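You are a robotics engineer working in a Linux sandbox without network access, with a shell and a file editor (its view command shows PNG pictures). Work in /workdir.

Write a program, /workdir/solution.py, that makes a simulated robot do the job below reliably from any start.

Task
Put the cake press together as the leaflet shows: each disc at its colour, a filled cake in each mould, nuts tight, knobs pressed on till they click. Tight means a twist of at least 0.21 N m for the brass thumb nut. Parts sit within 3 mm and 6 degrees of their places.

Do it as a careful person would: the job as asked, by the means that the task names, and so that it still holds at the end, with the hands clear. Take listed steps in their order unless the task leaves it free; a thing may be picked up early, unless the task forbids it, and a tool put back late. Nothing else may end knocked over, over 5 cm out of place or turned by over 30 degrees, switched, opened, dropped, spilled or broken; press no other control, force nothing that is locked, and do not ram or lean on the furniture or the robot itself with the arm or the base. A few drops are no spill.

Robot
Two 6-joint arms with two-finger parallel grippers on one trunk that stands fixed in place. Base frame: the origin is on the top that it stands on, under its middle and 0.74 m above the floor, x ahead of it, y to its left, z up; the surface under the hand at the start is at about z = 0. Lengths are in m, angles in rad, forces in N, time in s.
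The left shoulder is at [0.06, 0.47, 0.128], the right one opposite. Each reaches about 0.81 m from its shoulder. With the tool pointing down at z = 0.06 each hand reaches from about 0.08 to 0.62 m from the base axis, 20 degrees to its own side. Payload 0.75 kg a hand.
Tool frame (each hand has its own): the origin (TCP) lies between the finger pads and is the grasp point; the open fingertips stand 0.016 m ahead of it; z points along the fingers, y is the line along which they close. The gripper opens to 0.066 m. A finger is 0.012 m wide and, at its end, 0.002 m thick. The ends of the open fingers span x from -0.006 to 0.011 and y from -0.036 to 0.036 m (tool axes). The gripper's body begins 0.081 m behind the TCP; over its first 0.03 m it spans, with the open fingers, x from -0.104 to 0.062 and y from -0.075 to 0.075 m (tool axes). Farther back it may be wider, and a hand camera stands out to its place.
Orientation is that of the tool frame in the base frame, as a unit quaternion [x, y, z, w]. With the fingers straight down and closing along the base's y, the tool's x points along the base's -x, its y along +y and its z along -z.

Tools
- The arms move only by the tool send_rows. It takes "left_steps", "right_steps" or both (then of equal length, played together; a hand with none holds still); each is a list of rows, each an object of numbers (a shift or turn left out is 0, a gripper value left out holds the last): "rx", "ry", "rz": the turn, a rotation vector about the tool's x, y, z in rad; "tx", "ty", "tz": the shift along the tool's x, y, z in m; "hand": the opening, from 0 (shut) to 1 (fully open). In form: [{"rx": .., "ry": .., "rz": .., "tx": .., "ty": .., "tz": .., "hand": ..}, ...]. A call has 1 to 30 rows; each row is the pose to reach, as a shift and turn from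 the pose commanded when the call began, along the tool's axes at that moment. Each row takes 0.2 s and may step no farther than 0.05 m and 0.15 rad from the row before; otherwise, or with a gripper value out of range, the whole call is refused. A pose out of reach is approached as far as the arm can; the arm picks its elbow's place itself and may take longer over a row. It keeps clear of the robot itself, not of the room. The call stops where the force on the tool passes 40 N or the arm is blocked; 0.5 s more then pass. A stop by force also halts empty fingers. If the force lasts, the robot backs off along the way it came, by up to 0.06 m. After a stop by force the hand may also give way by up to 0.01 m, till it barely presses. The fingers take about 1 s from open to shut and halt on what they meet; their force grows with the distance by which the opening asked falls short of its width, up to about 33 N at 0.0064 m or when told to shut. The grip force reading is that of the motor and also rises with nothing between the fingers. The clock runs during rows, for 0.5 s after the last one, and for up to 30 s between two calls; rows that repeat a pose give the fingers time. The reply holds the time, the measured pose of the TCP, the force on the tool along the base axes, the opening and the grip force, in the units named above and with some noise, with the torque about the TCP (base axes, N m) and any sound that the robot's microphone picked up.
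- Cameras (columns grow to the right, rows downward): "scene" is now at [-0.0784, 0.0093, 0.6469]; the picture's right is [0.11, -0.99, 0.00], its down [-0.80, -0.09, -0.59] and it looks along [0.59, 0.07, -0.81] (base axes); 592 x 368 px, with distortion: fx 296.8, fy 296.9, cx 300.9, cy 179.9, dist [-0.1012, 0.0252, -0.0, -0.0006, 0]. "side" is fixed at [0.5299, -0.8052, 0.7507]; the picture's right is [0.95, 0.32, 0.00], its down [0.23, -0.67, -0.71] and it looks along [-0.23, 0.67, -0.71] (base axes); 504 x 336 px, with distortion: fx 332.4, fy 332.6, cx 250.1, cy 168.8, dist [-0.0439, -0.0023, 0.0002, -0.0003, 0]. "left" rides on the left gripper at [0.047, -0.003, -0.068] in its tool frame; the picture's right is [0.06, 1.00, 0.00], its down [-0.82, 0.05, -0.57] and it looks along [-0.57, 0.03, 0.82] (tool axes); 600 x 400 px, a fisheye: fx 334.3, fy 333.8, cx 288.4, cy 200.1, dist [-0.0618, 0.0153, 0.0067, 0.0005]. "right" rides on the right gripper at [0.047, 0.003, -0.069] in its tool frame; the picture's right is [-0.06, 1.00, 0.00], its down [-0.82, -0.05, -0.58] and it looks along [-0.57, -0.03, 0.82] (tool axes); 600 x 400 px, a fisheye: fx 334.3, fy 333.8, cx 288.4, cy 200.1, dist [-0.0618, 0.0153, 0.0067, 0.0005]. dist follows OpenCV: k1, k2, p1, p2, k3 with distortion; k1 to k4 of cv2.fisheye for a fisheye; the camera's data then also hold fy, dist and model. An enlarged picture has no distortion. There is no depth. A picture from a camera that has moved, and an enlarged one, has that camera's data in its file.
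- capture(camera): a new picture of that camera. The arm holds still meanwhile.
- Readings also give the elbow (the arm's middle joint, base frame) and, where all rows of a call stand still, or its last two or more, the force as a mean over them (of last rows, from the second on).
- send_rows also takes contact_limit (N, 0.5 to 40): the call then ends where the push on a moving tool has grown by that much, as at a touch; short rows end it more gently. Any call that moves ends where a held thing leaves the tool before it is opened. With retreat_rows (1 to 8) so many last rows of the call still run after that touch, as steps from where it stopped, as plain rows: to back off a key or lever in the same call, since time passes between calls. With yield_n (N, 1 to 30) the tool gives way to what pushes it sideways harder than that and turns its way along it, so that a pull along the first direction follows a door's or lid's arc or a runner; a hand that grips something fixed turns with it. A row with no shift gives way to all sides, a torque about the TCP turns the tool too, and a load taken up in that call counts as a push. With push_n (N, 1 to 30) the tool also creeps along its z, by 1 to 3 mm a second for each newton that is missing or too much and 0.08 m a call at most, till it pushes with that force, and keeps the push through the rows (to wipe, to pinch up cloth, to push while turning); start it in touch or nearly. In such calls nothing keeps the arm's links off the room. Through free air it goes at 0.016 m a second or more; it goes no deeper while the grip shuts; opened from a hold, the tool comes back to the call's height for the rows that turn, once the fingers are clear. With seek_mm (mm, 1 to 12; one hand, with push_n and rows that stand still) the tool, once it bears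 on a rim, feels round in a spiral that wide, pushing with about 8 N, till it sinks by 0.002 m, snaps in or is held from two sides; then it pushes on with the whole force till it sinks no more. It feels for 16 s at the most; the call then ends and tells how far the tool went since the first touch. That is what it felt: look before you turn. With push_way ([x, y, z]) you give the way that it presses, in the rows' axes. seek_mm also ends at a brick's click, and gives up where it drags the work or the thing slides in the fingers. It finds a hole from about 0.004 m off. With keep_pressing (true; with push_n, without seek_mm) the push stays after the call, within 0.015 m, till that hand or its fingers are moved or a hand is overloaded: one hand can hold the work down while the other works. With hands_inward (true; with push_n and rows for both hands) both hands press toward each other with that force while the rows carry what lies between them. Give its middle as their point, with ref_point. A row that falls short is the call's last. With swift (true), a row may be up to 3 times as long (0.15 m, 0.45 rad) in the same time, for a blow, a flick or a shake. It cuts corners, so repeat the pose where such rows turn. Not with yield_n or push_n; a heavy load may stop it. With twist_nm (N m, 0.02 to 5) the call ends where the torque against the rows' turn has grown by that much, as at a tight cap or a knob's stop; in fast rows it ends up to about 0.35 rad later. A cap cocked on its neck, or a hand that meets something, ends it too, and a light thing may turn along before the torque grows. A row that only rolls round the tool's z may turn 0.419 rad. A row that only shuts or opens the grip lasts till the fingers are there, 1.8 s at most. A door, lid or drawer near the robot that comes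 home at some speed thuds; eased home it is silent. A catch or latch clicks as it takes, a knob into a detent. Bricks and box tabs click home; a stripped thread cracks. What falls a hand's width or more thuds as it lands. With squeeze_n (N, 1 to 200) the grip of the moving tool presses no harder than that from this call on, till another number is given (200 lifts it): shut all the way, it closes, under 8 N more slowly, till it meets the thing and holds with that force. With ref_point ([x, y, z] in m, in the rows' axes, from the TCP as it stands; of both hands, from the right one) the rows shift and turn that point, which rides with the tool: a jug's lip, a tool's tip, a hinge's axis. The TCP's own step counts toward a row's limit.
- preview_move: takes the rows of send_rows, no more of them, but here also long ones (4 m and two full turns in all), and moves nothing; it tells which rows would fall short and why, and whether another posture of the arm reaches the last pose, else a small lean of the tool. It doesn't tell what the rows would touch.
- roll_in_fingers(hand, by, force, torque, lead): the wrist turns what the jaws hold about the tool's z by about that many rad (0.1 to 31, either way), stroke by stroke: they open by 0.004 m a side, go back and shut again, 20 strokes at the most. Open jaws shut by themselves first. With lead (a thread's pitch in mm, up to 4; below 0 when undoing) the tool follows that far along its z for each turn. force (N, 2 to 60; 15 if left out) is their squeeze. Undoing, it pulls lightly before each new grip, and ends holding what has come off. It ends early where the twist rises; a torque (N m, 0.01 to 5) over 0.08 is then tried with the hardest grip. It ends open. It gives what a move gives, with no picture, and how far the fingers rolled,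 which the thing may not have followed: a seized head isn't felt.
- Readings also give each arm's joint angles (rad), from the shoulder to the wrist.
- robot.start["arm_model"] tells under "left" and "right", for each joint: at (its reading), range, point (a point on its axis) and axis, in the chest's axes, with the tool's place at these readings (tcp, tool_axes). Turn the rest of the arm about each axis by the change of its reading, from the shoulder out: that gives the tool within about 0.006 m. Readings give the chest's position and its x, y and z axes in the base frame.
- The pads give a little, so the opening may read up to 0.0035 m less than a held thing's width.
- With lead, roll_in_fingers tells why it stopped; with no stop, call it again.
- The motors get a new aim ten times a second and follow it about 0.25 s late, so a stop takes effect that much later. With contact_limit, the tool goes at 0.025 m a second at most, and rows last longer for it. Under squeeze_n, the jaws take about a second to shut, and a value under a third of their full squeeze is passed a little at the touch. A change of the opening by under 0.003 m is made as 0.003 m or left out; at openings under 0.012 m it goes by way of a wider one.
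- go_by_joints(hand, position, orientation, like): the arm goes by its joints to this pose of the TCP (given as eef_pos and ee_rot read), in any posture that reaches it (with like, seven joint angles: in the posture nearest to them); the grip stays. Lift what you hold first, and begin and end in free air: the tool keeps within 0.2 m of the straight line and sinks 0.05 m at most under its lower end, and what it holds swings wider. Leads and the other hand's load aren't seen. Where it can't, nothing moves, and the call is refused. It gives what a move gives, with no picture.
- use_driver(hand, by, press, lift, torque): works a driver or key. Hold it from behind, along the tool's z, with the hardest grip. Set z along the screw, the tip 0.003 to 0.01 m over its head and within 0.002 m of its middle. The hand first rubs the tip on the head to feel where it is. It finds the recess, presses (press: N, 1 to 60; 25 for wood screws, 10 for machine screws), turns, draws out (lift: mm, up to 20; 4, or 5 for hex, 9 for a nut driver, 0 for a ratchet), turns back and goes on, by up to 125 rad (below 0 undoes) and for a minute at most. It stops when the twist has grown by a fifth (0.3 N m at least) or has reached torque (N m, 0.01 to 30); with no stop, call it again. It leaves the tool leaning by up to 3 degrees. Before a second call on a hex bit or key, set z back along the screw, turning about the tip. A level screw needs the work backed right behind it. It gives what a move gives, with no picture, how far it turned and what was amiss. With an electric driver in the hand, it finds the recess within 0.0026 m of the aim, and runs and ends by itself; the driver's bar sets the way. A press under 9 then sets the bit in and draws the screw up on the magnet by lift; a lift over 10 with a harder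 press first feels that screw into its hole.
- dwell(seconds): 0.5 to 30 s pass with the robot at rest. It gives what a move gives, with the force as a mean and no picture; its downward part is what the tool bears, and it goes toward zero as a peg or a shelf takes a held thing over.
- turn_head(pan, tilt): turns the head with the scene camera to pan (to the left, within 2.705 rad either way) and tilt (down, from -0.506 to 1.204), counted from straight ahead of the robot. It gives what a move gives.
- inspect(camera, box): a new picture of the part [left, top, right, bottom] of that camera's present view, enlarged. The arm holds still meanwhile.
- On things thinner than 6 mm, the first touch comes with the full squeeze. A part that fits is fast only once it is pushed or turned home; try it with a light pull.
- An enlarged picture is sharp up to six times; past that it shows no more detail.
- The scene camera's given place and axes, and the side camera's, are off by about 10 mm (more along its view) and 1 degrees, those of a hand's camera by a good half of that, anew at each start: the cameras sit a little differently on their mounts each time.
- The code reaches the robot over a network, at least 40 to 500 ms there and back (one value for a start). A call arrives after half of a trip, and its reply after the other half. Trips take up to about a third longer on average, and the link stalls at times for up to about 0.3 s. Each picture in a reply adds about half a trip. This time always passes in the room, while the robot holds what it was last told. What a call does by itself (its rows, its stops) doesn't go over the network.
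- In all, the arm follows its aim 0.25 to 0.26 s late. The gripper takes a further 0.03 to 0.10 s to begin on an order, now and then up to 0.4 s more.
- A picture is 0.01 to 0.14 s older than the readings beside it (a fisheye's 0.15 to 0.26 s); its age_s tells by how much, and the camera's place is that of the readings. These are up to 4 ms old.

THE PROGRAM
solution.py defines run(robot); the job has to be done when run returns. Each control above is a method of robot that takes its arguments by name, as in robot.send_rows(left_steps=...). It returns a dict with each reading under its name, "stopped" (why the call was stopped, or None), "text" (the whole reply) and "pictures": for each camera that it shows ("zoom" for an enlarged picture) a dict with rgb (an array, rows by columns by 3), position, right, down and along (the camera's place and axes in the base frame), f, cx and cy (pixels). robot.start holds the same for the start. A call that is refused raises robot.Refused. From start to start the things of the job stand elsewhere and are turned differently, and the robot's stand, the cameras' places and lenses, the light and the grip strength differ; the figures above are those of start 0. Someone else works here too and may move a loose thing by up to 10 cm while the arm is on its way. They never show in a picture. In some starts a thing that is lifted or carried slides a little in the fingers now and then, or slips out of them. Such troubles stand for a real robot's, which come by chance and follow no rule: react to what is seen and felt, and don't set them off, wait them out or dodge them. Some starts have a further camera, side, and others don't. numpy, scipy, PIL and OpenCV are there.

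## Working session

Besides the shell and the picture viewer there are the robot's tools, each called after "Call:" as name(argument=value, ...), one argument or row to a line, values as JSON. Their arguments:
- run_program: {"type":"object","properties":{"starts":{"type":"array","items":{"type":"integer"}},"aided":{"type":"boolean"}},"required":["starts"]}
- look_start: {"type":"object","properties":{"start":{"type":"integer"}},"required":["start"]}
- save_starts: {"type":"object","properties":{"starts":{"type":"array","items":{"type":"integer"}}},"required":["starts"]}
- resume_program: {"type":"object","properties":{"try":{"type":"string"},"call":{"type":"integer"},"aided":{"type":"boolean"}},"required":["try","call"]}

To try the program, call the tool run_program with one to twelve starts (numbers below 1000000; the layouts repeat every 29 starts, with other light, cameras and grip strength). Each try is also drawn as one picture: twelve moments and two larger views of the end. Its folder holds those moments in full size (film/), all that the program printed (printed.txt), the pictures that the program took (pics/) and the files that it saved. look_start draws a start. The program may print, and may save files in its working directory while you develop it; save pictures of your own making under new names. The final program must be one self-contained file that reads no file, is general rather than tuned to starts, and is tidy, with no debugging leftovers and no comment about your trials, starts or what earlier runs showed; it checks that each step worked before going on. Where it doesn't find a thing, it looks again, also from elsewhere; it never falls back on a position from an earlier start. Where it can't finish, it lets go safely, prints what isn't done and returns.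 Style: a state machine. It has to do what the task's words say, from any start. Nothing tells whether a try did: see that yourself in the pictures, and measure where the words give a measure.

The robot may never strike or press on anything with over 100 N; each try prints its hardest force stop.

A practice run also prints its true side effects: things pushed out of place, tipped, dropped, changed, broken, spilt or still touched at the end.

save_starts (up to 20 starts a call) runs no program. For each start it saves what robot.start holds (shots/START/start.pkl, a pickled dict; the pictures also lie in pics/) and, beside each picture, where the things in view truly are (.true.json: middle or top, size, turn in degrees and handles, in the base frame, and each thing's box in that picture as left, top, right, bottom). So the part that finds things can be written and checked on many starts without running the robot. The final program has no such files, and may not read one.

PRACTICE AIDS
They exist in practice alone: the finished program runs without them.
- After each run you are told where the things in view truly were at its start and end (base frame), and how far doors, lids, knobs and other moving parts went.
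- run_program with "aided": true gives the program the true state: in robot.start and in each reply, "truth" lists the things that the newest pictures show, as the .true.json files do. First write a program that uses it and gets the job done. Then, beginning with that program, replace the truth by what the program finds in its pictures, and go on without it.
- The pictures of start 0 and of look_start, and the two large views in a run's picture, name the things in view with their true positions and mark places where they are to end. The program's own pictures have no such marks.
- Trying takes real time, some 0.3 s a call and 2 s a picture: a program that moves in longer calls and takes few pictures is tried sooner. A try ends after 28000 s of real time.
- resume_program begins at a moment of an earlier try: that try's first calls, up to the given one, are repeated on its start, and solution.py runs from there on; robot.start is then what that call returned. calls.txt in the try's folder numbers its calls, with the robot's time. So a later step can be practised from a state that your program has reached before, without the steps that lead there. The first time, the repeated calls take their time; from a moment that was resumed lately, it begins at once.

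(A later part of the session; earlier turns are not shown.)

```bash
cd /workdir; cat src/40_arm.py src/50_bench.py
```

```text
# ---------------------------------------------------------------------------
# The arms
# ---------------------------------------------------------------------------

UPPER_ARM = np.array([0.05955, 0.0, 0.3])
FOREARM = 0.3
HAND = 0.1997
REACH = 0.598
JOINT_LOW = np.array([-3.0, -1.75, 0.4, -3.0, 0.25, -2.98])
JOINT_HIGH = np.array([3.0, 1.19, 3.05, 3.0, 2.1, 2.98])
SIDEWAYS = np.array([0.0, 1.0, 0.0])
JOINT_AXES = np.array([UP, SIDEWAYS, SIDEWAYS, UP, SIDEWAYS, UP])
LINKS = np.array([0 * UP, UPPER_ARM, FOREARM * UP, 0 * UP, 0 * UP, HAND * UP])
STIFFNESS = np.array([43.0, 265.0, 227.0, 78.0, 37.0, 10.4])       # N m for each rad off the aim
SOFTNESS = np.array([8.0, 2.8, 1.4, 8.0, 7.0, 20.0]) * 1e-3        # rad of sag for each N m of weight
PLAY = np.array([2.2, 11.0, 7.0, 2.2, 3.0, 4.5]) * 1e-3            # rad lost to friction
PLAY_UNDER_LOAD = np.array([0.0, 1.2, 0.0, 0.0, 0.0, 0.0]) * 1e-3  # more rad for each N m
DROOP = np.array([0.0, 2.0, 0.0, 0.0, 0.0, 0.0]) * 1e-3             # rad beyond the softness
FULL_OPENING = 0.066
LEAST_TURN = np.array([0.5, 0.8, 0.8, 1.2, 1.2, 2.0]) * 1e-3        # rad worth a push
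ROW_KEYS = ("tx", "ty", "tz", "rx", "ry", "rz")


def turns_about(axis, angles):
    """The rotation matrices about one axis for an array of angles."""
    cross = np.cross(np.eye(3), axis)
    angles = np.asarray(angles)[..., None, None]
    return np.eye(3) + np.sin(angles) * cross + (1 - np.cos(angles)) * (cross @ cross)


def joint_frames(joints):
    """The frames of the six joints and of the tool, from the shoulder, for one posture or many."""
    joints = np.asarray(joints)
    frames = np.tile(np.eye(4), (*joints.shape[:-1], 7, 1, 1))
    turn = np.eye(3)
    for index, (axis, link) in enumerate(zip(JOINT_AXES, LINKS)):
        turn = turn @ turns_about(axis, joints[..., index])
        frames[..., index, :3, :3] = frames[..., index + 1, :3, :3] = turn
        frames[..., index + 1, :3, 3] = frames[..., index, :3, 3] + turn @ link
    return frames


def joints_at(tool):
    """The joint angles, elbow up, for one or many poses of the tool from the shoulder."""
    x, y, z = np.moveaxis(tool[..., :3, 3] - HAND * tool[..., :3, 2], -1, 0)
    upper, crook = length(UPPER_ARM), np.arctan2(UPPER_ARM[0], UPPER_ARM[2])
    bend = np.arccos(np.clip((x * x + y * y + z * z - upper ** 2 - FOREARM ** 2) / (2 * upper * FOREARM), -1, 1))
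    raised = np.arctan2(FOREARM * np.sin(bend), upper + FOREARM * np.cos(bend))
    waist, shoulder, elbow = np.arctan2(y, x), np.arctan2(np.hypot(x, y), z) - raised - crook, bend + crook
    rest = turns_about(SIDEWAYS, -shoulder - elbow) @ turns_about(UP, -waist) @ tool[..., :3, :3]
    return np.stack([waist, shoulder, elbow, np.arctan2(rest[..., 1, 2], rest[..., 0, 2]),
                     np.arccos(np.clip(rest[..., 2, 2], -1, 1)), np.arctan2(rest[..., 2, 1], -rest[..., 2, 0])], -1)


def levers(frames, point):
    """How each joint's turn moves a point that rides on it."""
    axes = np.einsum("nij,nj->ni", frames[:6, :3, :3], JOINT_AXES)
    return np.cross(axes, point - frames[:6, :3, 3])


def gravity_torques(joints, load):
    """What the links' weight and a load at the tool (kg) ask of each joint."""
    frames = joint_frames(joints)
    places = frames[:, :3, 3]
    masses = ((0.8, 0.7 * places[2], 2),
              (0.74, places[2] + 0.63 * (places[4] - places[2]), 3),
              (0.9, apply(frames[6], [-0.012, 0, -0.1]), 6),
              (load, places[6], 6))
    torques = np.zeros(6)
    for mass, centre, count in masses:
        torques[:count] -= 9.81 * mass * levers(frames, centre)[:count, 2]
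    return torques


class Setback(Exception):
    """A step did not have the result it should."""


def finger_edges(opening):
    """The edges of both fingers as the hand's camera sees them, in the tool's frame."""
    shape = Shape(1.0)
    corners = np.array([(18.5, 24.8, -36), (8.3, 1.9, 15.6), (8.3, 0, 15.8), (-1.7, 0, 15.8), (-20.6, 5.3, -37)])
    for side in (-1, 1):
        finger = (corners + (0, opening / MM / 2, 0)) * (1, side, 1)
        for start, end in zip(finger, finger[1:]):
            shape.line(start, end)
    return shape


class Geometry:
    """Where an arm's tool and camera truly are for given readings, learnt from pictures.

    The errors are those of the camera's mount, the joints' zeros, their give under load
    and the shoulder's pose, six numbers each.
    """

    SPREAD = np.repeat([0.008, 0.012, 0.04, 0.04, 0.001, 0.003, 0.002, 0.003], 3)
    NOISE = np.repeat([0.0005, 0.002], 3)

    def __init__(self, shoulder, mount):
        self.shoulder, self.given_mount = shoulder, mount
        self.errors, self.expected = np.zeros(24), np.zeros(24)
        self.certainty = np.diag(1 / self.SPREAD)
        self.sightings = []

    @property
    def mount(self):
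        return self.given_mount @ nudged(np.eye(4), self.errors[:6])

    @property
    def base(self):
        return nudged(self.shoulder, self.errors[18:])

    @property
    def zeros(self):
        return self.errors[6:12]

    def slack(self, joints, load):
        return self.zeros + self.errors[12:18] * gravity_torques(joints, load)

    def tool_at(self, joints, load):
        return self.base @ joint_frames(joints + self.slack(joints, load))[6]

    def readings_for(self, joints, load):
        return joints - self.slack(joints, load)

    def learn_mount(self, pictures):
        """Finds the camera's mount from pictures of the fingers, each with their opening."""
        def placing(twist):
            return inverse(self.given_mount @ nudged(np.eye(4), twist))

        shapes = [(view, finger_edges(opening)) for view, opening in pictures]
        outlines = [Outline(view, shape.points, shape.tangents, placing) for view, shape in shapes]
        shifts = span(0.016, 0.001)
        trials = twists(x=shifts, y=shifts, z=span(0.03, 0.003))
        score = sum(outline.thinned(80).likeness(trials, 3) for outline in outlines)
        twist, covariance = fit(outlines, trials[score.argmax()], self.SPREAD[:6], (8, 6, 5, 4, 3, 2, 2, 2))
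        if np.mean([outline.matched(twist).mean() for outline in outlines]) < 0.5:
            raise Setback("the fingers were not found in the hand's picture")
        self.errors[:6] = self.expected[:6] = twist
        self.certainty[:6, :6] = whitening(covariance + np.diag((self.NOISE / 10) ** 2))

    def learn(self, joints, camera, covariance):
        """Takes in one more measured pose of the camera."""
        self.sightings.append((joints, camera, whitening(covariance + np.diag(self.NOISE ** 2))))

        def misfit(errors):
            self.errors = errors
            gaps = [weight @ difference(inverse(seen) @ self.tool_at(read, 0) @ self.mount, np.eye(4))
                    for read, seen, weight in self.sightings]
            return np.concatenate(gaps + [self.certainty @ (errors - self.expected)])

        self.errors = least_squares(misfit, self.errors, x_scale=self.SPREAD, max_nfev=6).x


def whitening(covariance):
    return np.linalg.inv(np.linalg.cholesky(covariance))


class Arm:
    """One arm. Its aims allow for sag and friction; its poses and joints are the true ones."""

    def __init__(self, robot, hand):
        self.robot, self.hand = robot, hand
        self.side = np.sign(SHOULDERS[hand][1])
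        self.shoulder = upright(*np.array(SHOULDERS[hand]) * MM, 0.128)
        self.held = None      # a part, with its pose in the tool's frame
        self.command = None   # the pose last commanded, from the shoulder
        self.clicked = False  # whether it has heard something snap home
        self.read(robot.start)
        given = View(robot.start["pictures"][hand]).given
        self.geometry = Geometry(self.shoulder, inverse(self.shoulder @ self.read_pose) @ given)

    def read(self, reply):
        matrix = Rotation.from_quat(reply[self.hand + "_ee_rot"]).as_matrix()
        self.read_pose = inverse(self.shoulder) @ pose(matrix, reply[self.hand + "_eef_pos"])
        coarse = np.delete(reply[self.hand + "_joint angles"], 2) * np.where(JOINT_AXES @ UP, -self.side, 1)
        frames = joint_frames(coarse)
        rest = self.read_pose[:3, 3] - frames[6, :3, 3]
        self.readings = coarse + np.linalg.lstsq(levers(frames, frames[6, :3, 3]).T, rest, rcond=0.02)[0]
        self.opening = reply[self.hand + "_gripper_width"]
        self.squeeze = reply[self.hand + "_gripper_force"]
        self.clicked |= any(sound in str(reply.get("heard")) for sound in ("snap", "click"))
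        return reply

    @property
    def load(self):
        return self.held.kind.mass if self.held else 0.0

    @property
    def joints(self):
        return self.readings + self.geometry.slack(self.readings, self.load)

    @property
    def base(self):
        return self.geometry.base

    @property
    def limits(self):
        return np.array([JOINT_LOW, JOINT_HIGH]) + self.geometry.zeros

    @property
    def tool(self):
        return self.base @ joint_frames(self.joints)[6]

    def joints_for(self, tool):
        return joints_at(inverse(self.base) @ tool)

    def aim(self, joints, sense):
        """The command that brings the joints there as they turn in the given senses."""
        readings = self.geometry.readings_for(joints, self.load)
        torques = gravity_torques(readings, self.load)
        play = PLAY + PLAY_UNDER_LOAD * np.abs(torques)
        return joint_frames(readings - DROOP - SOFTNESS * torques + sense * play)[6]

    def relax(self):
        """Commands the arm to stay where it is without pressing on anything."""
        aim = self.aim(self.joints, 0)
        goal = self.shoulder @ aim
        self.read(self.robot.go_by_joints(hand=self.hand, position=goal[:3, 3].tolist(),
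                                          orientation=Rotation.from_matrix(goal[:3, :3]).as_quat().tolist()))
        self.command = aim

    def send(self, aims, opening=None, **options):
        """Sends one row for each aim; an aim of None holds the command."""
        if self.command is None:
            self.relax()
        rows = []
        for aim in aims:
            step = np.eye(4) if aim is None else inverse(self.command) @ aim
            rows.append(dict(zip(ROW_KEYS, difference(step, np.eye(4)).tolist())))
            if opening is not None:
                rows[-1]["hand"] = float(np.clip(opening / FULL_OPENING, 0, 1))
        reply = self.read(self.robot.send_rows(**{self.hand + "_steps": rows}, **options))
        if reply["stopped"] or "push_n" in options or "out of reach" in reply["text"]:
            self.command = None
        elif aims[-1] is not None:
            self.command = aims[-1]
        return reply

    def follow(self, path):
        """Moves smoothly through joint angles that lie close together."""
        path = np.vstack([self.joints, np.clip(path, *self.limits)])
        tools = joint_frames(path)[:, 6]
        steps = np.array([difference(after, before) for before, after in zip(tools, tools[1:])])
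        turns = np.abs(np.diff(path, axis=0))
        times = np.r_[0, np.cumsum(np.maximum.reduce([length(steps[:, :3]) / 0.022, length(steps[:, 3:]) / 0.075,
                                                      turns.max(1) / 0.075]) + 1e-9)]
        count = int(max(times[-1], 20 * np.sqrt(min(turns.sum(0).max(), 1)))) + 1
        if count > 28:
            half = np.searchsorted(times, times[-1] / 2)
            self.follow(path[1:half + 1])
            self.follow(path[half + 1:])
            return
        share = np.linspace(0, 1, count + 1)
        rows = np.array([np.interp(share ** 2 * (3 - 2 * share) * times[-1], times, angles) for angles in path.T]).T
        senses = np.sign(np.diff(rows, axis=0)) * (turns.sum(0) > LEAST_TURN)
        aims = [self.aim(joints, sense) for joints, sense in zip(rows[1:], senses)]
        reply = self.send(aims + [aims[-1], self.aim(rows[-1], 0)], swift=True)
        if reply["stopped"]:
            raise Setback(f"the {self.hand} arm was stopped: {reply['stopped']}")

    def move_straight(self, goal):
        start = self.tool
        way = difference(goal, start)
        way[3:] *= np.abs(way[3:]) > 0.004
        count = int(max(length(way[:3]) / 0.01, length(way[3:]) / 0.03)) + 1
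        self.follow([self.joints_for(nudged(start, way * (step + 1) / count)) for step in range(count)])

    def settle(self, goal, tolerance, tries=5):
        """Moves to the goal again and again till the tool is that close beside it."""
        for _ in range(tries):
            error = difference(goal, self.tool)
            if length(error[:2]) < tolerance and abs(error[2]) < tolerance + MM and length(error[3:]) < 0.012:
                return
            self.move_straight(goal)
        error = difference(goal, self.tool)
        if length(error[:2]) > tolerance + 0.003 or abs(error[2]) > 0.008:
            raise Setback(f"the {self.hand} hand does not get where it should")

    def push(self, tool, force):
        """Pushes from that pose of the tool with about that force."""
        joints = self.joints_for(tool)
        frames = joint_frames(joints)
        torques = levers(frames, frames[6, :3, 3]) @ force
        sense = np.clip(torques / min(1, 0.3 * length(force)), -1, 1)
        return self.send([self.aim(joints + torques / STIFFNESS, sense)] * 3, swift=True)

    def sink_till_touch(self, depth=0.3):
        """Lets the tool sink under a light push till it rests on something, or by the depth."""
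        start, sunk = self.tool, 0.0
        while sunk < depth:
            self.push(shifted(start, -sunk * UP), -3 * UP)
            before, sunk = sunk, start[2, 3] - self.tool[2, 3]
            if sunk < before + MM:
                return

    def roll(self, angle, step, sink=0.0, **options):
        """Turns the last joint by the angle, a step in each row, while the tool sinks."""
        joints, count = self.joints, int(abs(angle) / step) + 1
        turns = self.joints_for(shifted(self.tool, -sink * UP)) - joints
        turns[5] = angle
        sense = np.sign(turns) * (np.abs(turns) > LEAST_TURN)
        return self.send([self.aim(joints + turns * (row + 1) / count, sense) for row in range(count)],
                         swift=True, **options)

    def open(self, opening):
        self.send([None] * 2, opening, squeeze_n=200)

    def shut(self, force):
        self.send([None] * 4, 0.0, squeeze_n=force)

    def grips(self, width):
        return 0.75 * width - 0.002 < self.opening < width + 0.002 and self.squeeze > 0.6

    def capture(self):
        return View(self.robot.capture(camera=self.hand)["pictures"][self.hand])

    def look(self):
        """A picture from the hand, with its true pose and the fingers masked."""
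        view = self.capture()
        view.camera = self.tool @ self.geometry.mount
        points = finger_edges(self.opening).points
        mask = np.zeros(view.blocked.shape, np.uint8)
        for side in (-1, 1):
            finger = points[side * points[:, 1] > 0]
            root = [(x, side * (self.opening / 2 + y), -0.055) for x in (-0.029, 0.027) for y in (0.005, 0.03)]
            pixels = view.project(apply(self.tool, np.vstack([finger, root])))
            cv2.fillConvexPoly(mask, cv2.convexHull(np.int32(pixels)), 1)
        view.blocked = cv2.dilate(mask, np.ones((11, 11))) > 0
        return view


# ---------------------------------------------------------------------------
# What stands where on the table
# ---------------------------------------------------------------------------

class Bench:
    """The plate, the fixtures and the parts, as last seen."""

    def __init__(self, robot):
        self.robot = robot
        self.stand = Thing(STAND, np.eye(4))
        self.plate = None
        self.marks = []
        self.furniture = [self.stand, Thing(MAST, MAST_POSE), Thing(WALL, np.eye(4))]
        self.loose = []
        self.seated = {}
        self.head_error = np.eye(4)

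    @property
    def fixtures(self):
        return [*self.furniture, self.plate, *self.seated.values()]

    @property
    def things(self):
        return self.fixtures + self.loose

    @property
    def complete(self):
        return not any(self.missing(kind) for kind in KINDS)

    def all_but(self, *excepted):
        return [thing for thing in self.things if thing not in excepted]

    def seat_of(self, kind, index):
        return self.plate.frame @ upright(0, kind.places[index] * MM, kind.seat)

    def on_plate(self, part):
        return self.plate.distance(part.place * (1, 1, 0) + 0.005 * UP) < 0

    def missing(self, kind):
        """How many parts of a kind are neither in place nor known to lie on the table."""
        return len(kind.places) - sum(thing.kind is kind for thing in self.things)

    def enlarged(self, box):
        view = View(self.robot.inspect(camera="scene", box=[int(edge) for edge in box])["pictures"]["zoom"])
        view.camera = self.head_error @ view.given
        return view

    def overview(self):
        """The table from above, pieced together from enlarged pictures of the head's camera."""
        size = View(self.robot.start["pictures"]["scene"]).size
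        corners = [np.array(corner) * size * 0.317 for corner in itertools.product(range(3), repeat=2)]
        tiles = [self.enlarged([*corner, *(corner + 0.365 * size)]) for corner in corners]
        if self.plate is None:
            self.find_plate(from_above(tiles))
            for tile in tiles:
                tile.camera = self.head_error @ tile.given
        return from_above(tiles)

    def find_plate(self, plan):
        """Finds the plate and, by it and the feet of the arms, how the head's camera truly sits."""
        shifts = span(0.045, 0.003)
        trials = twists(x=shifts, y=shifts, z=span(0.024, 0.008), rz=span(3 * DEG, DEG))
        motion, match, _ = register([self.stand], plan, upright(0.06, 0), (0.03, 0.03, 0.02, 0, 0, 0.03),
                                    trials=trials, blur=3)
        camera = inverse(motion) @ plan.camera

        bluish = (plan.rgb * plan.gain) @ (-1, 0, 1) > 0
        cover = cv2.blur(np.float32(bluish & ~plan.blocked), (320, 100))
        row, column = np.unravel_index(cover.argmax(), cover.shape)
        x, y, _ = plan.on_level([column, row], 0.016)[0]
        shifts = span(0.03, 0.003)
        trials = twists(x=shifts, y=shifts, rz=span(20 * DEG, DEG))
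        plate = measure(Thing(PLATE, upright(x + 0.007, y)), plan, (0.03, 0.03, 0.02, 0.03, 0.03, 0.3),
                        trials=trials, blur=3, tries=3)
        if min(match, plate.match) < 0.3:
            raise Setback("the base plate was not found")

        x, y, _ = apply(inverse(motion), plate.place)
        placings = ((self.stand.moved(motion), lambda twist: inverse(nudged(camera, twist[:6]))),
                    (plate, lambda twist: inverse(nudged(camera, twist[:6]))
                     @ upright(x + twist[6], y + twist[7], 0, twist[8])))
        outlines, pixels = [], []
        for thing, placing in placings:
            edges = visible_edges(thing, plan, ())
            pixels.append(plan.project(edges[:, :3]))
            outlines.append(Outline(plan, apply(inverse(thing.frame), edges[:, :3]),
                                    edges[:, 3:] @ thing.frame[:3, :3], placing))
        spread = np.array([0.03] * 8 + [1.0])
        twist = least_squares(lambda twist: np.concatenate(
            [(outline.pixels(twist) - seen).ravel() for outline, seen in zip(outlines, pixels)]
            + [twist / spread]), np.zeros(9)).x
        twist, _ = fit(outlines, twist, spread, (5, 4, 3, 3, 2, 2, 1.5))
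        self.head_error = nudged(camera, twist[:6]) @ inverse(plan.camera)
        self.plate = Thing(PLATE, upright(x + twist[6], y + twist[7], 0, twist[8]))

    def read_marks(self, plan):
        patches = [[(MARK_X, y + aside, 16) for aside in range(-12, 13, 4)] for y in STATIONS]
        self.marks = [colour_at(plan, apply(self.plate.frame, np.array(patch) * MM)) for patch in patches]

    def find_leaflet(self, plan):
        """The leaflet is the largest pale patch behind the plate; its lower edge is on the table."""
        colours = plan.rgb * plan.gain
        pale = (colours[..., 2] > 0.78 * colours[..., 1]) & (colours[..., 1] > 0.5)
        pale = cv2.morphologyEx(np.uint8(pale), cv2.MORPH_CLOSE, np.ones((5, 5)))
        xs, ys = np.arange(self.plate.place[0] + 0.08, TABLE[1, 0], MM), np.arange(*TABLE[:, 1], MM)
        grid = np.dstack([*np.meshgrid(xs, ys, indexing="ij"), np.zeros((len(xs), len(ys)))])
        cover = cv2.blur(sample(np.float32(pale), plan.project(grid)), (420, 1))
        rows = np.nonzero(cover.max(1) > 0.9)[0]
        if len(rows):
            middle = ys[cover[rows[0]:rows[0] + 10].sum(0).argmax()]
            frame = pose(rotation([0, LEAFLET_LEAN, 0]), [xs[rows[0]], middle, 0])
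            self.furniture.append(Thing(LEAFLET, frame))

    def find_tray(self):
        """The tray lies under the row of cakes."""
        cakes = np.array([part.place[:2] for part in self.loose if part.kind is CAKE])
        if len(cakes) == len(CAKE.places):
            way = np.linalg.svd(cakes - cakes.mean(0))[2][0]
            self.furniture.append(Thing(TRAY, upright(*cakes.mean(0), 0, np.arctan2(way[1], way[0]))))

    def confirms(self, plan, part):
        """Whether the plan shows the part where it is thought to be."""
        seen = measure(part, plan, (0.002, 0.002, 0, 0, 0, 0), self.things)
        return seen.match > 0.5 and length(seen.place - part.place) < 0.003

    def take_stock(self, plan):
        """Adds what the plan shows of the missing parts, the best matches first."""
        found = [part for kind in KINDS if self.missing(kind)
                 for part in find_upright(plan, kind, self.fixtures)]
        for part in sorted(found, key=lambda part: -part.match):
            core = apply(part.frame, [0, 0, 0.006])
            free = all(thing.distance(core) > 0.008 for thing in self.things if thing.shape is not TRAY)
            if free and self.missing(part.kind):
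                self.loose.append(part)
```

```bash
cd /workdir; cat src/60_plan.py
```

```text
# ---------------------------------------------------------------------------
# Planning grasps and ways
# ---------------------------------------------------------------------------

DOWNWARD = np.diag([-1.0, 1.0, -1.0])
PAD = np.array([0.002, 0.0, 0.012])   # the middle of what the fingers grip with, in the tool's frame
TIP = 0.0158
TIP_MIDDLE = np.array([0.0033, 0.0, TIP])
AMPLE = 0.016                         # more clearance than this is no better
HOVER = 0.025
EASY_REACH = 0.56                     # farther out the arm no longer keeps its height well
DETOUR = 4.0                          # what setting a part down on the way costs
LEANS = np.array([0, 10, -10, 20, -20, 30, -30, 40]) * DEG
BRACE_PAD = np.array([0.002, 0.0, 0.005])
BRACE_LEAN = 83 * DEG
BRACE_HEIGHT = 0.127                  # of the pads, with the fingers just over the bar


def balls_in(xs, ys, zs, radius):
    """Balls (x, y, z, radius) that fill a box given in millimetres."""
    axes = [np.linspace(low + 0.7 * radius, high - 0.7 * radius, max(2, round((high - low) / radius / 1.5)))
            for low, high in (xs, ys, zs)]
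    return np.array([(*centre, radius) for centre in itertools.product(*axes)]) * MM


def finger_balls():
    """Balls on the skin of one finger, with y counted from the inner face of its tip."""
    heights = (-60, -48, -37, -15, 15)
    sides = ((-29, -27, -20.6, -12.8, -1.7), (27, 27, 18.7, 14.4, 8.3), (6, 6, 6, 4, 1), (28, 28, 26, 16, 1.5))
    balls = []
    for z in (15, 10, 4, -3, -10, -18, -27, -37, -48, -60):
        back, front, inner, outer = (np.interp(z, heights, side) for side in sides)
        for x in np.linspace(back, front, int((front - back) / 9) + 2):
            balls += [(x, y, z, 0.8) for y in np.linspace(inner, outer, int((outer - inner) / 12) + 2)]
    return np.array(balls) * MM


FINGER_BALLS = finger_balls()
RAIL = ((-32, 31), (-75, 75), (-102, -70))
BRACKET = ((-102, -30), (-24, 24), (-140, -84))
BRACKET_END = ((-120, -90), (-24, 24), (-140, -98))
LENS = ((28, 62), (-15, 15), (-100, -65))
HAND_BALLS = np.vstack([balls_in(*RAIL, 12), balls_in(*BRACKET, 14), balls_in(*BRACKET_END, 14), balls_in(*LENS, 9),
                        np.array([(0, 0, z, 42) for z in (-130, -165, -200)]) * MM])
HAND_CORNERS = np.array([(62, 0, -65), (30, 0, -40), *itertools.product((-45, 0, 45), (-100, 100), [-70])]) * MM
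GRIPPER = (Shape().box(*RAIL).box(*BRACKET).box(*BRACKET_END).box(*LENS).cylinder(42, -240, -100)
           .box((-29, 27), (-45, 45), (-70, -37)).box((-21, 19), (-43, 43), (-37, -15))
           .box((-13, 15), (-33, 33), (-15, 0)).box((-7, 12), (-25, 25), (0, 16)))


def part_balls(part):
    """Balls that fill a part, in the frame that its pose is given in."""
    balls = [balls_in(*(box.T / MM), 6) for box in part.shape.boxes]
    for _, _, radius, low, high, _ in part.shape.cylinders:
        for z in np.linspace(low, high, int((high - low) / 0.012) + 2):
            rim = Shape(12).circle(radius / MM, z / MM).points
            balls.append(np.c_[rim, np.zeros(len(rim))])
    balls = np.vstack(balls)
    return np.c_[apply(part.frame, balls[:, :3]), balls[:, 3]]


def gripper_balls(opening):
    finger = FINGER_BALLS + (0, opening / 2, 0, 0)
    return np.vstack([finger, finger * (1, -1, 1, 1), HAND_BALLS])


def clearances(arm, postures, balls, obstacles):
    """How far balls that ride on the tool, and the forearm, stay from the obstacles."""
    frames = arm.base @ joint_frames(postures)
    tools, elbows, wrists = frames[:, 6], frames[:, None, 2, :3, 3], frames[:, None, 4, :3, 3]
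    forearms = wrists + np.linspace(0.1, 1, 8)[:, None] * (elbows - wrists)
    centres = np.hstack([balls[:, :3] @ tools[:, :3, :3].transpose(0, 2, 1) + tools[:, None, :3, 3], forearms])
    radii = np.r_[balls[:, 3], np.full(8, 0.042)]
    gaps = np.where(radii > 0.005, centres[..., 2] - radii, 2 * AMPLE)
    middles = centres.mean(0)
    sweeps = length(centres - middles).max(0) + radii
    for thing in obstacles:
        near = thing.distance(middles) < sweeps + 2 * AMPLE
        if near.any():
            gaps[:, near] = np.minimum(gaps[:, near], thing.distance(centres[:, near]) - radii[near])
    return np.minimum(gaps.min(1), 2 * AMPLE)


def wrists_at(arm, tools):
    """Where the wrist is, from the shoulder, for poses of the tool."""
    return ((inverse(arm.base) @ tools) @ (0, 0, -HAND, 1))[..., :3]


def within_reach(arm, tools):
    """Which poses of the tool the arm can take without coming too near its own shoulder."""
    wrists = wrists_at(arm, tools)
    joints, (low, high) = arm.joints_for(tools), arm.limits
    read = joint_frames(joints - arm.geometry.zeros)[..., 6, :3, :]
    corners = HAND_CORNERS @ read[..., :3].swapaxes(-1, -2) + read[..., None, :, 3]
    clear = (length(corners[..., :2]) > 0.08) | (corners[..., 2] > 0.06)
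    return ((length(wrists) < REACH) & (length(wrists[..., :2]) > 0.1)
            & ((low < joints) & (joints < high)).all(-1) & clear.all(-1))


def grip_on(kind, lean):
    """The tool's pose in the frame of a part that it holds at that lean."""
    pad = PAD * (kind not in (CAKE, NUT), 0, 1)
    across = upright(0, 0, kind.hold + TIP - PAD[2], np.pi / 2 * (kind is BAR))
    return across @ pose(rotation([0, -lean, 0]) @ DOWNWARD) @ pose(place=-pad)


@dataclass
class Stance:
    """A pose of the tool at a part, and the poses that lead away from it into free air."""

    arm: Arm
    way: np.ndarray
    opening: float
    cost: float

    @property
    def tool(self):
        return self.way[0]

    @property
    def gate(self):
        return self.way[-1]


def upward(tool, rise):
    return [shifted(tool, z * UP) for z in (0, 0.012, 0.006 + rise / 2, rise)]


def best_stance(arm, ways, openings, obstacles):
    """Of the ways to a part, the one with the most room and the least strain on the arm, or None."""
    ways = np.array(ways)
    ways = ways[within_reach(arm, ways).all(1)]
    if not len(ways):
        return None
    postures = arm.joints_for(ways)
    stretch = np.maximum(length(wrists_at(arm, ways)).mean(1) - EASY_REACH, 0) / 0.015
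    strain = 0.25 * np.abs(postures[:, 0, 5]) + 0.5 * np.abs(postures[:, 0, 3]) + stretch ** 2
    best = None
    for narrowing, opening in enumerate(np.minimum(openings, FULL_OPENING)):
        if best is None or best.cost > 2 * narrowing:
            room = clearances(arm, postures.reshape(-1, 6), gripper_balls(opening), obstacles).reshape(len(ways), -1)
            costs = strain + 2 * narrowing + 12 * np.maximum(1 - room[:, 1:].min(1) / AMPLE, 0) ** 2
            costs[room.min(1) < 0.001] = np.inf
            if costs.min() < (best.cost if best else np.inf):
                best = Stance(arm, ways[costs.argmin()], opening, costs.min())
    return best


def headings(kind):
    """The turns about a part's axis that leave it looking the same."""
    return [upright(0, 0, 0, angle * DEG) for angle in range(0, 360, 180 if kind is BAR else 10)]


def pick_stance(arm, part, lean, obstacles):
    kind = part.kind
    rise = kind.height - kind.hold + HOVER
    ways = [upward(part.frame @ heading @ grip_on(kind, lean), rise) for heading in headings(kind)]
    return best_stance(arm, ways, kind.width + np.array([0.014, 0.007]), obstacles)


def place_stance(arm, kind, goal, final, grip, obstacles):
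    goal = shifted(goal, final * kind.fall * UP)
    rise = kind.entry + 0.012 - goal[2, 3] if final else HOVER
    ways = [upward(goal @ heading @ grip, rise) for heading in headings(kind)]
    return best_stance(arm, ways, kind.width + np.array([0.012, 0.007]), obstacles)


def lean_cost(lean):
    return abs(lean) * (1 + 2 * abs(lean))


def easiest_pick(arms, part, obstacles):
    """The best stance of either arm at a part, or None."""
    stances = [(pick_stance(arm, part, lean, obstacles), lean) for lean, arm in itertools.product(LEANS[:5], arms)]
    return min(stances, key=lambda pair: pair[0].cost + 12 * lean_cost(pair[1]) if pair[0] else np.inf)[0]


def brace_stance(arm, bench, index):
    """How the arm holds a plunger's rod from the front, with its fingertips just over the bar."""
    turn = rotation([0, -BRACE_LEAN, 0]) @ DOWNWARD
    way = [pose(turn, shift - turn @ BRACE_PAD) for shift in ((0, 0, 0), (-0.012, 0, 0.012), (-0.03, 0, 0.02))]
    ways = [bench.plate.frame @ upright(0, STATIONS[index] * MM, BRACE_HEIGHT, heading) @ way
            for heading in span(35 * DEG, 5 * DEG)]
    return best_stance(arm, ways, [0.03], bench.all_but(bench.seated[PLUNGER, index]))


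@dataclass
class Transfer:
    """One trip of a part in one hand: to its seat (final), or to a free spot for a new grip."""

    part: Thing
    lean: float
    pick: Stance
    goal: np.ndarray
    final: bool
    cost: float
    brace: Stance = None


def with_brace(things, brace):
    return things + [Thing(GRIPPER, brace.tool)] if brace else things


def perched(part, seat):
    """Whether a nut or a knob rests on its stud or rod already."""
    return part.kind.perch > 0 and length(part.place - seat[:3, 3]) < part.kind.perch + 0.005


def free_spots(bench, part, count=6):
    """Places on the table with room round them, well within the reach of both arms."""
    spots = np.array(list(itertools.product(np.arange(0.04, 0.5, 0.01), span(0.25, 0.01), [0.005])))
    room = np.min([thing.distance(spots) for thing in bench.things if thing is not part], 0)
    stretch = np.max([length(spots[:, :2] - np.array(shoulder) * MM) for shoulder in SHOULDERS.values()], 0)
    costs = np.where(room > 0.042, np.maximum(stretch, 0.54) - 2 * np.minimum(room, 0.075), np.inf)
    chosen = []
    while len(chosen) < count and costs.min() < np.inf:
        chosen.append(spots[costs.argmin()])
        costs[length(spots - chosen[-1]) < 0.05] = np.inf
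    return [upright(x, y) for x, y, _ in chosen]


def plan_transfer(arms, bench, parts, index, failures):
    """The first trip of the cheapest way for one of the parts to its seat, or None.

    failures counts how often each grip, as a lean and an arm, has gone wrong.
    """
    kind = parts[0].kind
    seat = bench.seat_of(kind, index)
    parts = [part for part in parts if length(part.place[:2] - seat[:2, 3]) < 0.03] or parts
    grips = list(itertools.product(LEANS, arms))
    braces = {arm: brace_stance(other, bench, index) for arm, other in (arms, arms[::-1]) if kind is KNOB}

    @cache
    def taking(lean, arm, part, standing):
        return pick_stance(arm, standing, lean, bench.all_but(part))

    @cache
    def seating(lean, arm):
        if (kind is NUT and lean) or (kind is KNOB and not braces[arm]):
            return None
        return place_stance(arm, kind, seat, True, grip_on(kind, lean), with_brace(bench.things, braces.get(arm)))

    def cheapest(start, end, care, limit):
        """The cost, and the lean and first stance, of the best trip between two places that is under the limit."""
        first = None
        for lean, arm in grips:
            cost = care * lean_cost(lean) + 2 * failures[lean, arm]
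            there = cost < limit and end(lean, arm)
            here = there and cost + there.cost < limit and start(lean, arm)
            if here and cost + here.cost + there.cost < limit:
                limit, first = cost + here.cost + there.cost, (lean, here)
        return limit, first

    best, limit = None, np.inf
    care = 5 if kind is CAKE else 12
    for part in parts:
        start = seating if perched(part, seat) else partial(taking, part=part, standing=part)
        limit, first = cheapest(start, seating, care, limit)
        if first:
            best = Transfer(part, *first, seat, True, limit, braces.get(first[1].arm))
    for part in parts if kind not in (CAKE, BAR) else ():
        for spot in free_spots(bench, part) if limit > DETOUR + 0.5 else ():
            at_spot = partial(taking, part=part, standing=replace(part, frame=spot))
            onward, second = cheapest(at_spot, seating, care, limit - DETOUR - 0.5)
            cost, first = cheapest(partial(taking, part=part, standing=part), at_spot, 5, limit - DETOUR - onward - 0.5)
            if first and second:
                limit = cost + DETOUR + onward
                best = Transfer(part, *first, spot, False, limit)
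    return best


def climb(arm, tool, height):
    """Joint angles that raise the tool to a height, drawing it in where the reach runs out."""
    postures = []
    for z in np.linspace(0, max(height - tool[2, 3], 0), 12):
        local = inverse(arm.base) @ shifted(tool, z * UP)
        wrist = apply(local, -HAND * UP)
        excess = length(wrist[:2]) - np.sqrt(max(REACH ** 2 - wrist[2] ** 2, 0.01))
        postures.append(joints_at(shifted(local, -max(excess, 0) * unit(wrist * (1, 1, 0)))))
    return np.array(postures)


def plan_way(arm, goal, obstacles):
    """Joint angles that take the tool up, across and down to the goal, no higher than needed."""
    start = arm.tool
    balls = gripper_balls(arm.opening)
    if arm.held:
        balls = np.vstack([balls, part_balls(arm.held)])
    ways = []
    for height in np.arange(max(start[2, 3], goal[2, 3]), 0.4, 0.015):
        up, down = climb(arm, start, height), climb(arm, goal, height)[::-1]
        across = np.linspace(up[-1], down[0], int(np.abs(down[0] - up[-1]).max() / 0.02) + 2)
        room = clearances(arm, across, balls, obstacles)
        ends = clearances(arm, np.vstack([up, down]), balls, obstacles)
        ways.append((min(room.min(), ends.min() + AMPLE), np.vstack([up, across, down])))
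        if room.min() > 1.2 * AMPLE:
            break
    room, way = max(ways, key=lambda way: way[0])
    if room < 0.006:
        raise Setback(f"no clear way for the {arm.hand} arm")
    return way
```

```bash
cd /workdir; sed -n 1,300p src/70_machine.py
```

```text
# ---------------------------------------------------------------------------
# The state machine
# ---------------------------------------------------------------------------

State = Enum("State", "CLEAR_VIEW SURVEY CALIBRATE SEARCH CHOOSE APPROACH GRASP BRACE_ROD CARRY ALIGN LOWER RELEASE "
                      "VERIFY VIEW_CAKE VERIFY_CAKE LEVEL_CAKE CENTRE_CAKE SCREW TIGHTEN PRESS CENTRE_KNOB "
                      "ACCEPT INSPECT RECOVER GIVE_UP DONE")

HEAD_TILT = 1.09
# Where a hand looks at the plate from to learn its geometry: x, y to its own side, z, pitch, roll.
LOOKOUTS = ((0.28, 0.36, 0.26, 0.0, 0.0), (0.43, 0.30, 0.21, 0.0, 0.25), (0.45, 0.14, 0.20, 0.2, 0.0),
            (0.30, 0.17, 0.27, 0.3, -0.25), (0.14, 0.24, 0.20, 0.0, 0.2), (0.16, 0.06, 0.23, 0.2, -0.2),
            (0.20, -0.03, 0.19, 0.0, 0.0))
JOBS = [(kind, index) for kind in KINDS for index in range(len(kind.places))]
PATIENCE = 6            # setbacks with one part before giving up
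NUDGES = 5              # tries to centre a part that has play
CENTRED = 0.0018
PITCH = 0.00125
WRIST_FRICTION = 0.06   # N m of the torque reading that do not reach the nut
TIGHT = 0.21
AIMED_TORQUE = 0.27


def park_pose(arm):
    return pose(DOWNWARD, (0.28, 0.5 * arm.side, 0.288))


class Assembly:
    """Each state is the method of its name, and returns the next state."""

    def __init__(self, robot):
        self.robot = robot
        self.bench = Bench(robot)
        self.arms = [Arm(robot, hand) for hand in SHOULDERS]
        self.arm = None        # the arm at work; the other one is parked, or braces a rod
        self.job = None        # the kind of part and the index of the place that is being filled
        self.transfer = None
        self.stance = None
        self.grasped = None    # the held part as it sat when the fingers closed
        self.brace = None
        self.tight = False
        self.setbacks = Counter()   # for each job
        self.failures = Counter()   # for each grip, in the present job
        self.nudges = 0
        self.state = State.CLEAR_VIEW

    def step(self):
        try:
            self.state = getattr(self, self.state.name.lower())()
        except (Setback, self.robot.Refused) as trouble:
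            print(f"Setback in {self.state.name}: {trouble}")
            self.setbacks[self.job] += 1
            if self.transfer:
                self.failures[self.transfer.lean, self.transfer.pick.arm] += 1
            self.state = State.RECOVER if self.setbacks[self.job] < PATIENCE + 3 else State.GIVE_UP

    # -- Helpers -------------------------------------------------------------

    @property
    def fastened(self):
        return self.arm.clicked if self.job[0] is KNOB else self.tight

    def travel(self, arm, goal):
        hands = [Thing(GRIPPER, other.tool) for other in self.arms if other is not arm]
        arm.relax()
        arm.follow(plan_way(arm, goal, self.bench.things + hands))

    def use(self, arm):
        """Parks the arm at work, unless it is this one."""
        if self.arm not in (arm, None):
            self.travel(self.arm, park_pose(self.arm))
        self.arm = arm

    def lookouts(self):
        """Takes the arm at work round the plate, and yields a picture from each side."""
        arm = self.arm
        for x, y, z, pitch, roll in LOOKOUTS:
            place = np.array([x, y * arm.side, z])
            way = self.bench.plate.place - place
            turn = Rotation.from_euler("ZYX", (np.arctan2(way[1], way[0]), pitch, roll * arm.side))
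            self.travel(arm, pose(turn.as_matrix() @ DOWNWARD, place))
            yield arm.look()

    def find_part(self):
        """Measures the part that is to be taken, and moves the stance with it."""
        part, long = self.transfer.part, self.transfer.part.kind is BAR
        trials = twists(x=span(0.008, 0.001), y=span(0.008, 0.001))
        if long:
            trials = twists(x=span(0.008, 0.001), y=span(0.12, 0.002), rz=span(3 * DEG, DEG))
        seen = measure(part, self.arm.look(), (0.01, 0.01 + 0.1 * long, 0.0005, 0, 0, 0.1 * long), self.bench.things,
                       part.frame[:3, :3], trials=trials, tries=1 + 2 * long)
        if seen.match < 0.4 or length(seen.place - part.place) > 0.015:
            self.bench.loose.remove(part)
            raise Setback(f"the {part.kind.name} is not where it was")
        self.stance = replace(self.stance, way=seen.frame @ inverse(part.frame) @ self.stance.way)
        part.frame = seen.frame

    def find_held(self, view):
        """Measures how the part sits in the fingers."""
        arm, kind, tool = self.arm, self.arm.held.kind, self.arm.tool
        if not arm.grips(kind.width):
            raise Setback(f"the {kind.name} has slipped out of the fingers")
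        part = part_in_fingers(self.grasped.moved(tool), view, tool)
        if part.match > 0.4:
            arm.held = part.moved(inverse(tool))
        elif self.transfer.final:
            raise Setback(f"the {kind.name} is not in the fingers as it was")

    def tool_over(self, seat, height):
        """The tool's pose that holds the part upright at a height over its seat."""
        part = self.arm.tool @ self.arm.held.frame
        yaw = yaw_of(part)
        if self.arm.held.kind is BAR:
            yaw = yaw_of(seat) + np.pi * round((yaw - yaw_of(seat)) / np.pi)
        return upright(*seat[:2, 3], seat[2, 3] + height, yaw) @ inverse(self.arm.held.frame)

    def receiver(self):
        """The seated part that the held one has to go onto, if there is one."""
        kind, index = self.job
        below = {MOULD: DISC, CAKE: MOULD, PLUNGER: MOULD}.get(kind)
        return self.bench.seated.get((below, index)) if self.transfer.final else None

    def find_receiver(self, view):
        receiver = self.receiver()
        if receiver:
            others = self.bench.fixtures + ([self.arm.held.moved(self.arm.tool)] if self.arm.held else [])
            seen = measure(receiver, view, (0.001, 0.001, 0, 0, 0, 0), others,
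                           trials=twists(x=span(0.002, 0.0005), y=span(0.002, 0.0005)))
            if seen.match > 0.6 and length(seen.place[:2] - self.transfer.goal[:2, 3]) < 0.003:
                receiver.frame = seen.frame

    def aim_point(self):
        """Where the held part has to go."""
        goal, receiver = self.transfer.goal.copy(), self.receiver()
        if receiver:
            goal[:2, 3] = receiver.place[:2]
        if self.brace:
            clamp = self.brace.arm.tool
            goal[:3, 3] = apply(clamp, apply(inverse(clamp), goal[:3, 3]) * (1, 0, 1))
        return goal

    def fingertips_at(self, place):
        """The tool's pose, turned as in the present stance, that has the fingertips at a place."""
        return pose(self.stance.tool[:3, :3], place) @ pose(place=-TIP_MIDDLE)

    def hand_over(self):
        """Notes that the held part now rests where it is."""
        part = self.transfer.part = replace(self.arm.held.moved(self.arm.tool), shape=self.arm.held.kind.shape)
        self.bench.loose.append(part)
        self.arm.held = None

    def regrip_nut(self, forward=0.0):
        """Lets go of the nut, rolls the wrist back and centres on it. Returns its height over its seat."""
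        arm, nut, seat = self.arm, self.transfer.part, self.transfer.goal
        arm.open(NUT.width + 0.01)
        arm.roll(arm.limits[0, 5] + 0.03 - arm.joints[5], 0.4)
        nut.frame = upright(*seat[:2, 3], nut.place[2])
        seen = measure(nut, arm.look(), (0.001, 0.001, 0.01, 0, 0, 0), trials=twists(z=span(0.005, 0.0005)))
        if seen.match < 0.35:
            raise Setback("the nut does not sit straight on its stud")
        nut.frame = seen.frame
        arm.settle(upright(*nut.place, yaw_of(arm.tool) + np.pi) @ upright(forward, 0) @ grip_on(NUT, 0), 0.8 * MM, 3)
        return nut.place[2] - seat[2, 3]

    def withdraw_brace(self):
        if self.brace:
            arm = self.brace.arm
            arm.open(self.brace.opening)
            self.travel(self.arm, park_pose(self.arm))
            arm.relax()
            if length(difference(arm.tool, self.brace.tool)[:3]) < 0.03:
                arm.follow(arm.joints_for(self.brace.way[1:]))
            self.travel(arm, park_pose(arm))
            self.brace = None

    def find_placed(self):
        """The part that has just been set down, as the best of up to three pictures shows it."""
        arm, part, goal, final = self.arm, self.transfer.part, self.transfer.goal, self.transfer.final
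        kind = part.kind
        perch = kind.perch * (final and not self.fastened)
        tilt = 0.02 * (kind in (PLUNGER, BAR))
        spread = (0.003, 0.003, 0.002 * final, tilt, tilt, 0.02 * (kind is BAR))
        trials = twists(x=span(0.005, 0.001), y=span(0.005, 0.001), z=span(perch / 2, 0.001))
        part.frame = upright(*part.place[:2], goal[2, 3] + perch / 2, yaw_of(part.frame))
        sights = []
        while len(sights) < 3:
            if sights:
                arm.follow(climb(arm, arm.tool, arm.tool[2, 3] + 0.02))
            sights.append(measure(part, arm.look(), spread, self.bench.things, trials=trials, tries=3))
            if sights[-1].match > 0.55 and sights[-1].place[2] < goal[2, 3] + perch + 0.002:
                return sights[-1]
        return max(sights, key=lambda seen: seen.match)

    # -- States --------------------------------------------------------------

    def clear_view(self):
        for arm in self.arms:
            arm.read(self.robot.go_by_joints(hand=arm.hand, position=park_pose(arm)[:3, 3].tolist(),
                                             orientation=[0, 1, 0, 0]))
        self.robot.turn_head(pan=0.0, tilt=HEAD_TILT)
        return State.SURVEY

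    def survey(self):
        bench = self.bench
        first = bench.plate is None
        self.use(None)
        plan = bench.overview()
        bench.loose = [part for part in bench.loose if bench.on_plate(part) or bench.confirms(plan, part)]
        if first:
            bench.read_marks(plan)
            bench.find_leaflet(plan)
        bench.take_stock(plan)
        if first:
            bench.find_tray()
        return State.CALIBRATE

    def calibrate(self):
        for arm in self.arms[::-1]:
            if len(arm.geometry.sightings) >= 5:
                continue
            self.use(arm)
            pictures = []
            for opening in (0.02, FULL_OPENING):
                arm.open(opening)
                pictures.append((arm.capture(), arm.opening))
            arm.geometry.learn_mount(pictures)
            for view in self.lookouts():
                limit = (9 if len(arm.geometry.sightings) < 1 else 3) * DEG
                trials = twists(rx=span(limit, 0.5 * DEG), ry=span(limit, 0.5 * DEG),
                                rz=span(limit / 2, 1.5 * DEG), z=span(limit / 12, 0.012))
                landmarks = [self.bench.plate, *self.bench.loose]
                motion, match, covariance = register(landmarks, view, view.camera, [0.02] * 3 + [0.1] * 3,
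                                                     self.bench.things, trials, 3, 3)
                if match > 0.5:
                    arm.geometry.learn(arm.readings, inverse(motion) @ view.camera, covariance)
            if len(arm.geometry.sightings) < 5:
                raise Setback(f"the {arm.hand} hand's camera did not make out the table")
        return State.SEARCH

    def search(self):
        """Looks with the hands for whatever the head has not found."""
        for arm in self.arms:
            if not self.bench.complete:
                self.use(arm)
                for view in itertools.chain([arm.look()], self.lookouts()):
                    self.bench.take_stock(from_above([view]))
                    if self.bench.complete:
                        break
        return State.CHOOSE

    def choose(self):
        bench = self.bench
        jobs = [job for job in JOBS if job not in bench.seated]
        if not jobs:
            return State.INSPECT
        kind, index = self.job = jobs[0]
        if self.setbacks[self.job] >= PATIENCE:
            return State.GIVE_UP
        parts = [part for part in bench.loose if part.kind is kind]
        if kind is DISC:
            parts = [part for part in parts
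                     if np.argmin([hue_gap(part.colour, mark) for mark in bench.marks]) == index]
        if kind is CAKE and self.transfer and self.transfer.part in parts and bench.on_plate(self.transfer.part):
            return State.VIEW_CAKE
        self.transfer = parts and plan_transfer(self.arms, bench, parts, index, self.failures)
        if not self.transfer:
            raise Setback(f"no {kind.name} can be taken")
        return State.APPROACH

    def approach(self):
        self.stance = self.transfer.pick
        self.use(self.stance.arm)
        self.arm.open(self.stance.opening)
        self.travel(self.arm, self.stance.gate)
        if perched(self.transfer.part, self.transfer.goal):
            return State.VERIFY
        self.find_part()
        self.arm.settle(shifted(self.stance.gate, (0.005 - HOVER) * UP), 1.2 * MM)
        self.find_part()
        return State.GRASP

    def grasp(self):
        arm, part = self.arm, self.transfer.part
        arm.settle(self.stance.tool, 0.8 * MM)
        arm.shut(part.kind.squeeze)
        if not arm.grips(part.kind.width):
            raise Setback(f"the fingers missed the {part.kind.name}")
        self.bench.loose.remove(part)
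        if part.kind is CAKE:
            part = replace(part, shape=HELD_CAKE, frame=upright(*part.place, yaw_of(arm.tool)))
        arm.held = self.grasped = part.moved(inverse(arm.tool))
        arm.held.frame[1, 3] = 0
        arm.move_straight(shifted(arm.tool, 0.015 * UP))
        return State.BRACE_ROD if self.transfer.brace else State.CARRY

    def brace_rod(self):
        """The other hand clamps the rod and rests on the bar, so that the push on the knob stays off the cake."""
        self.travel(self.arm, park_pose(self.arm))
```

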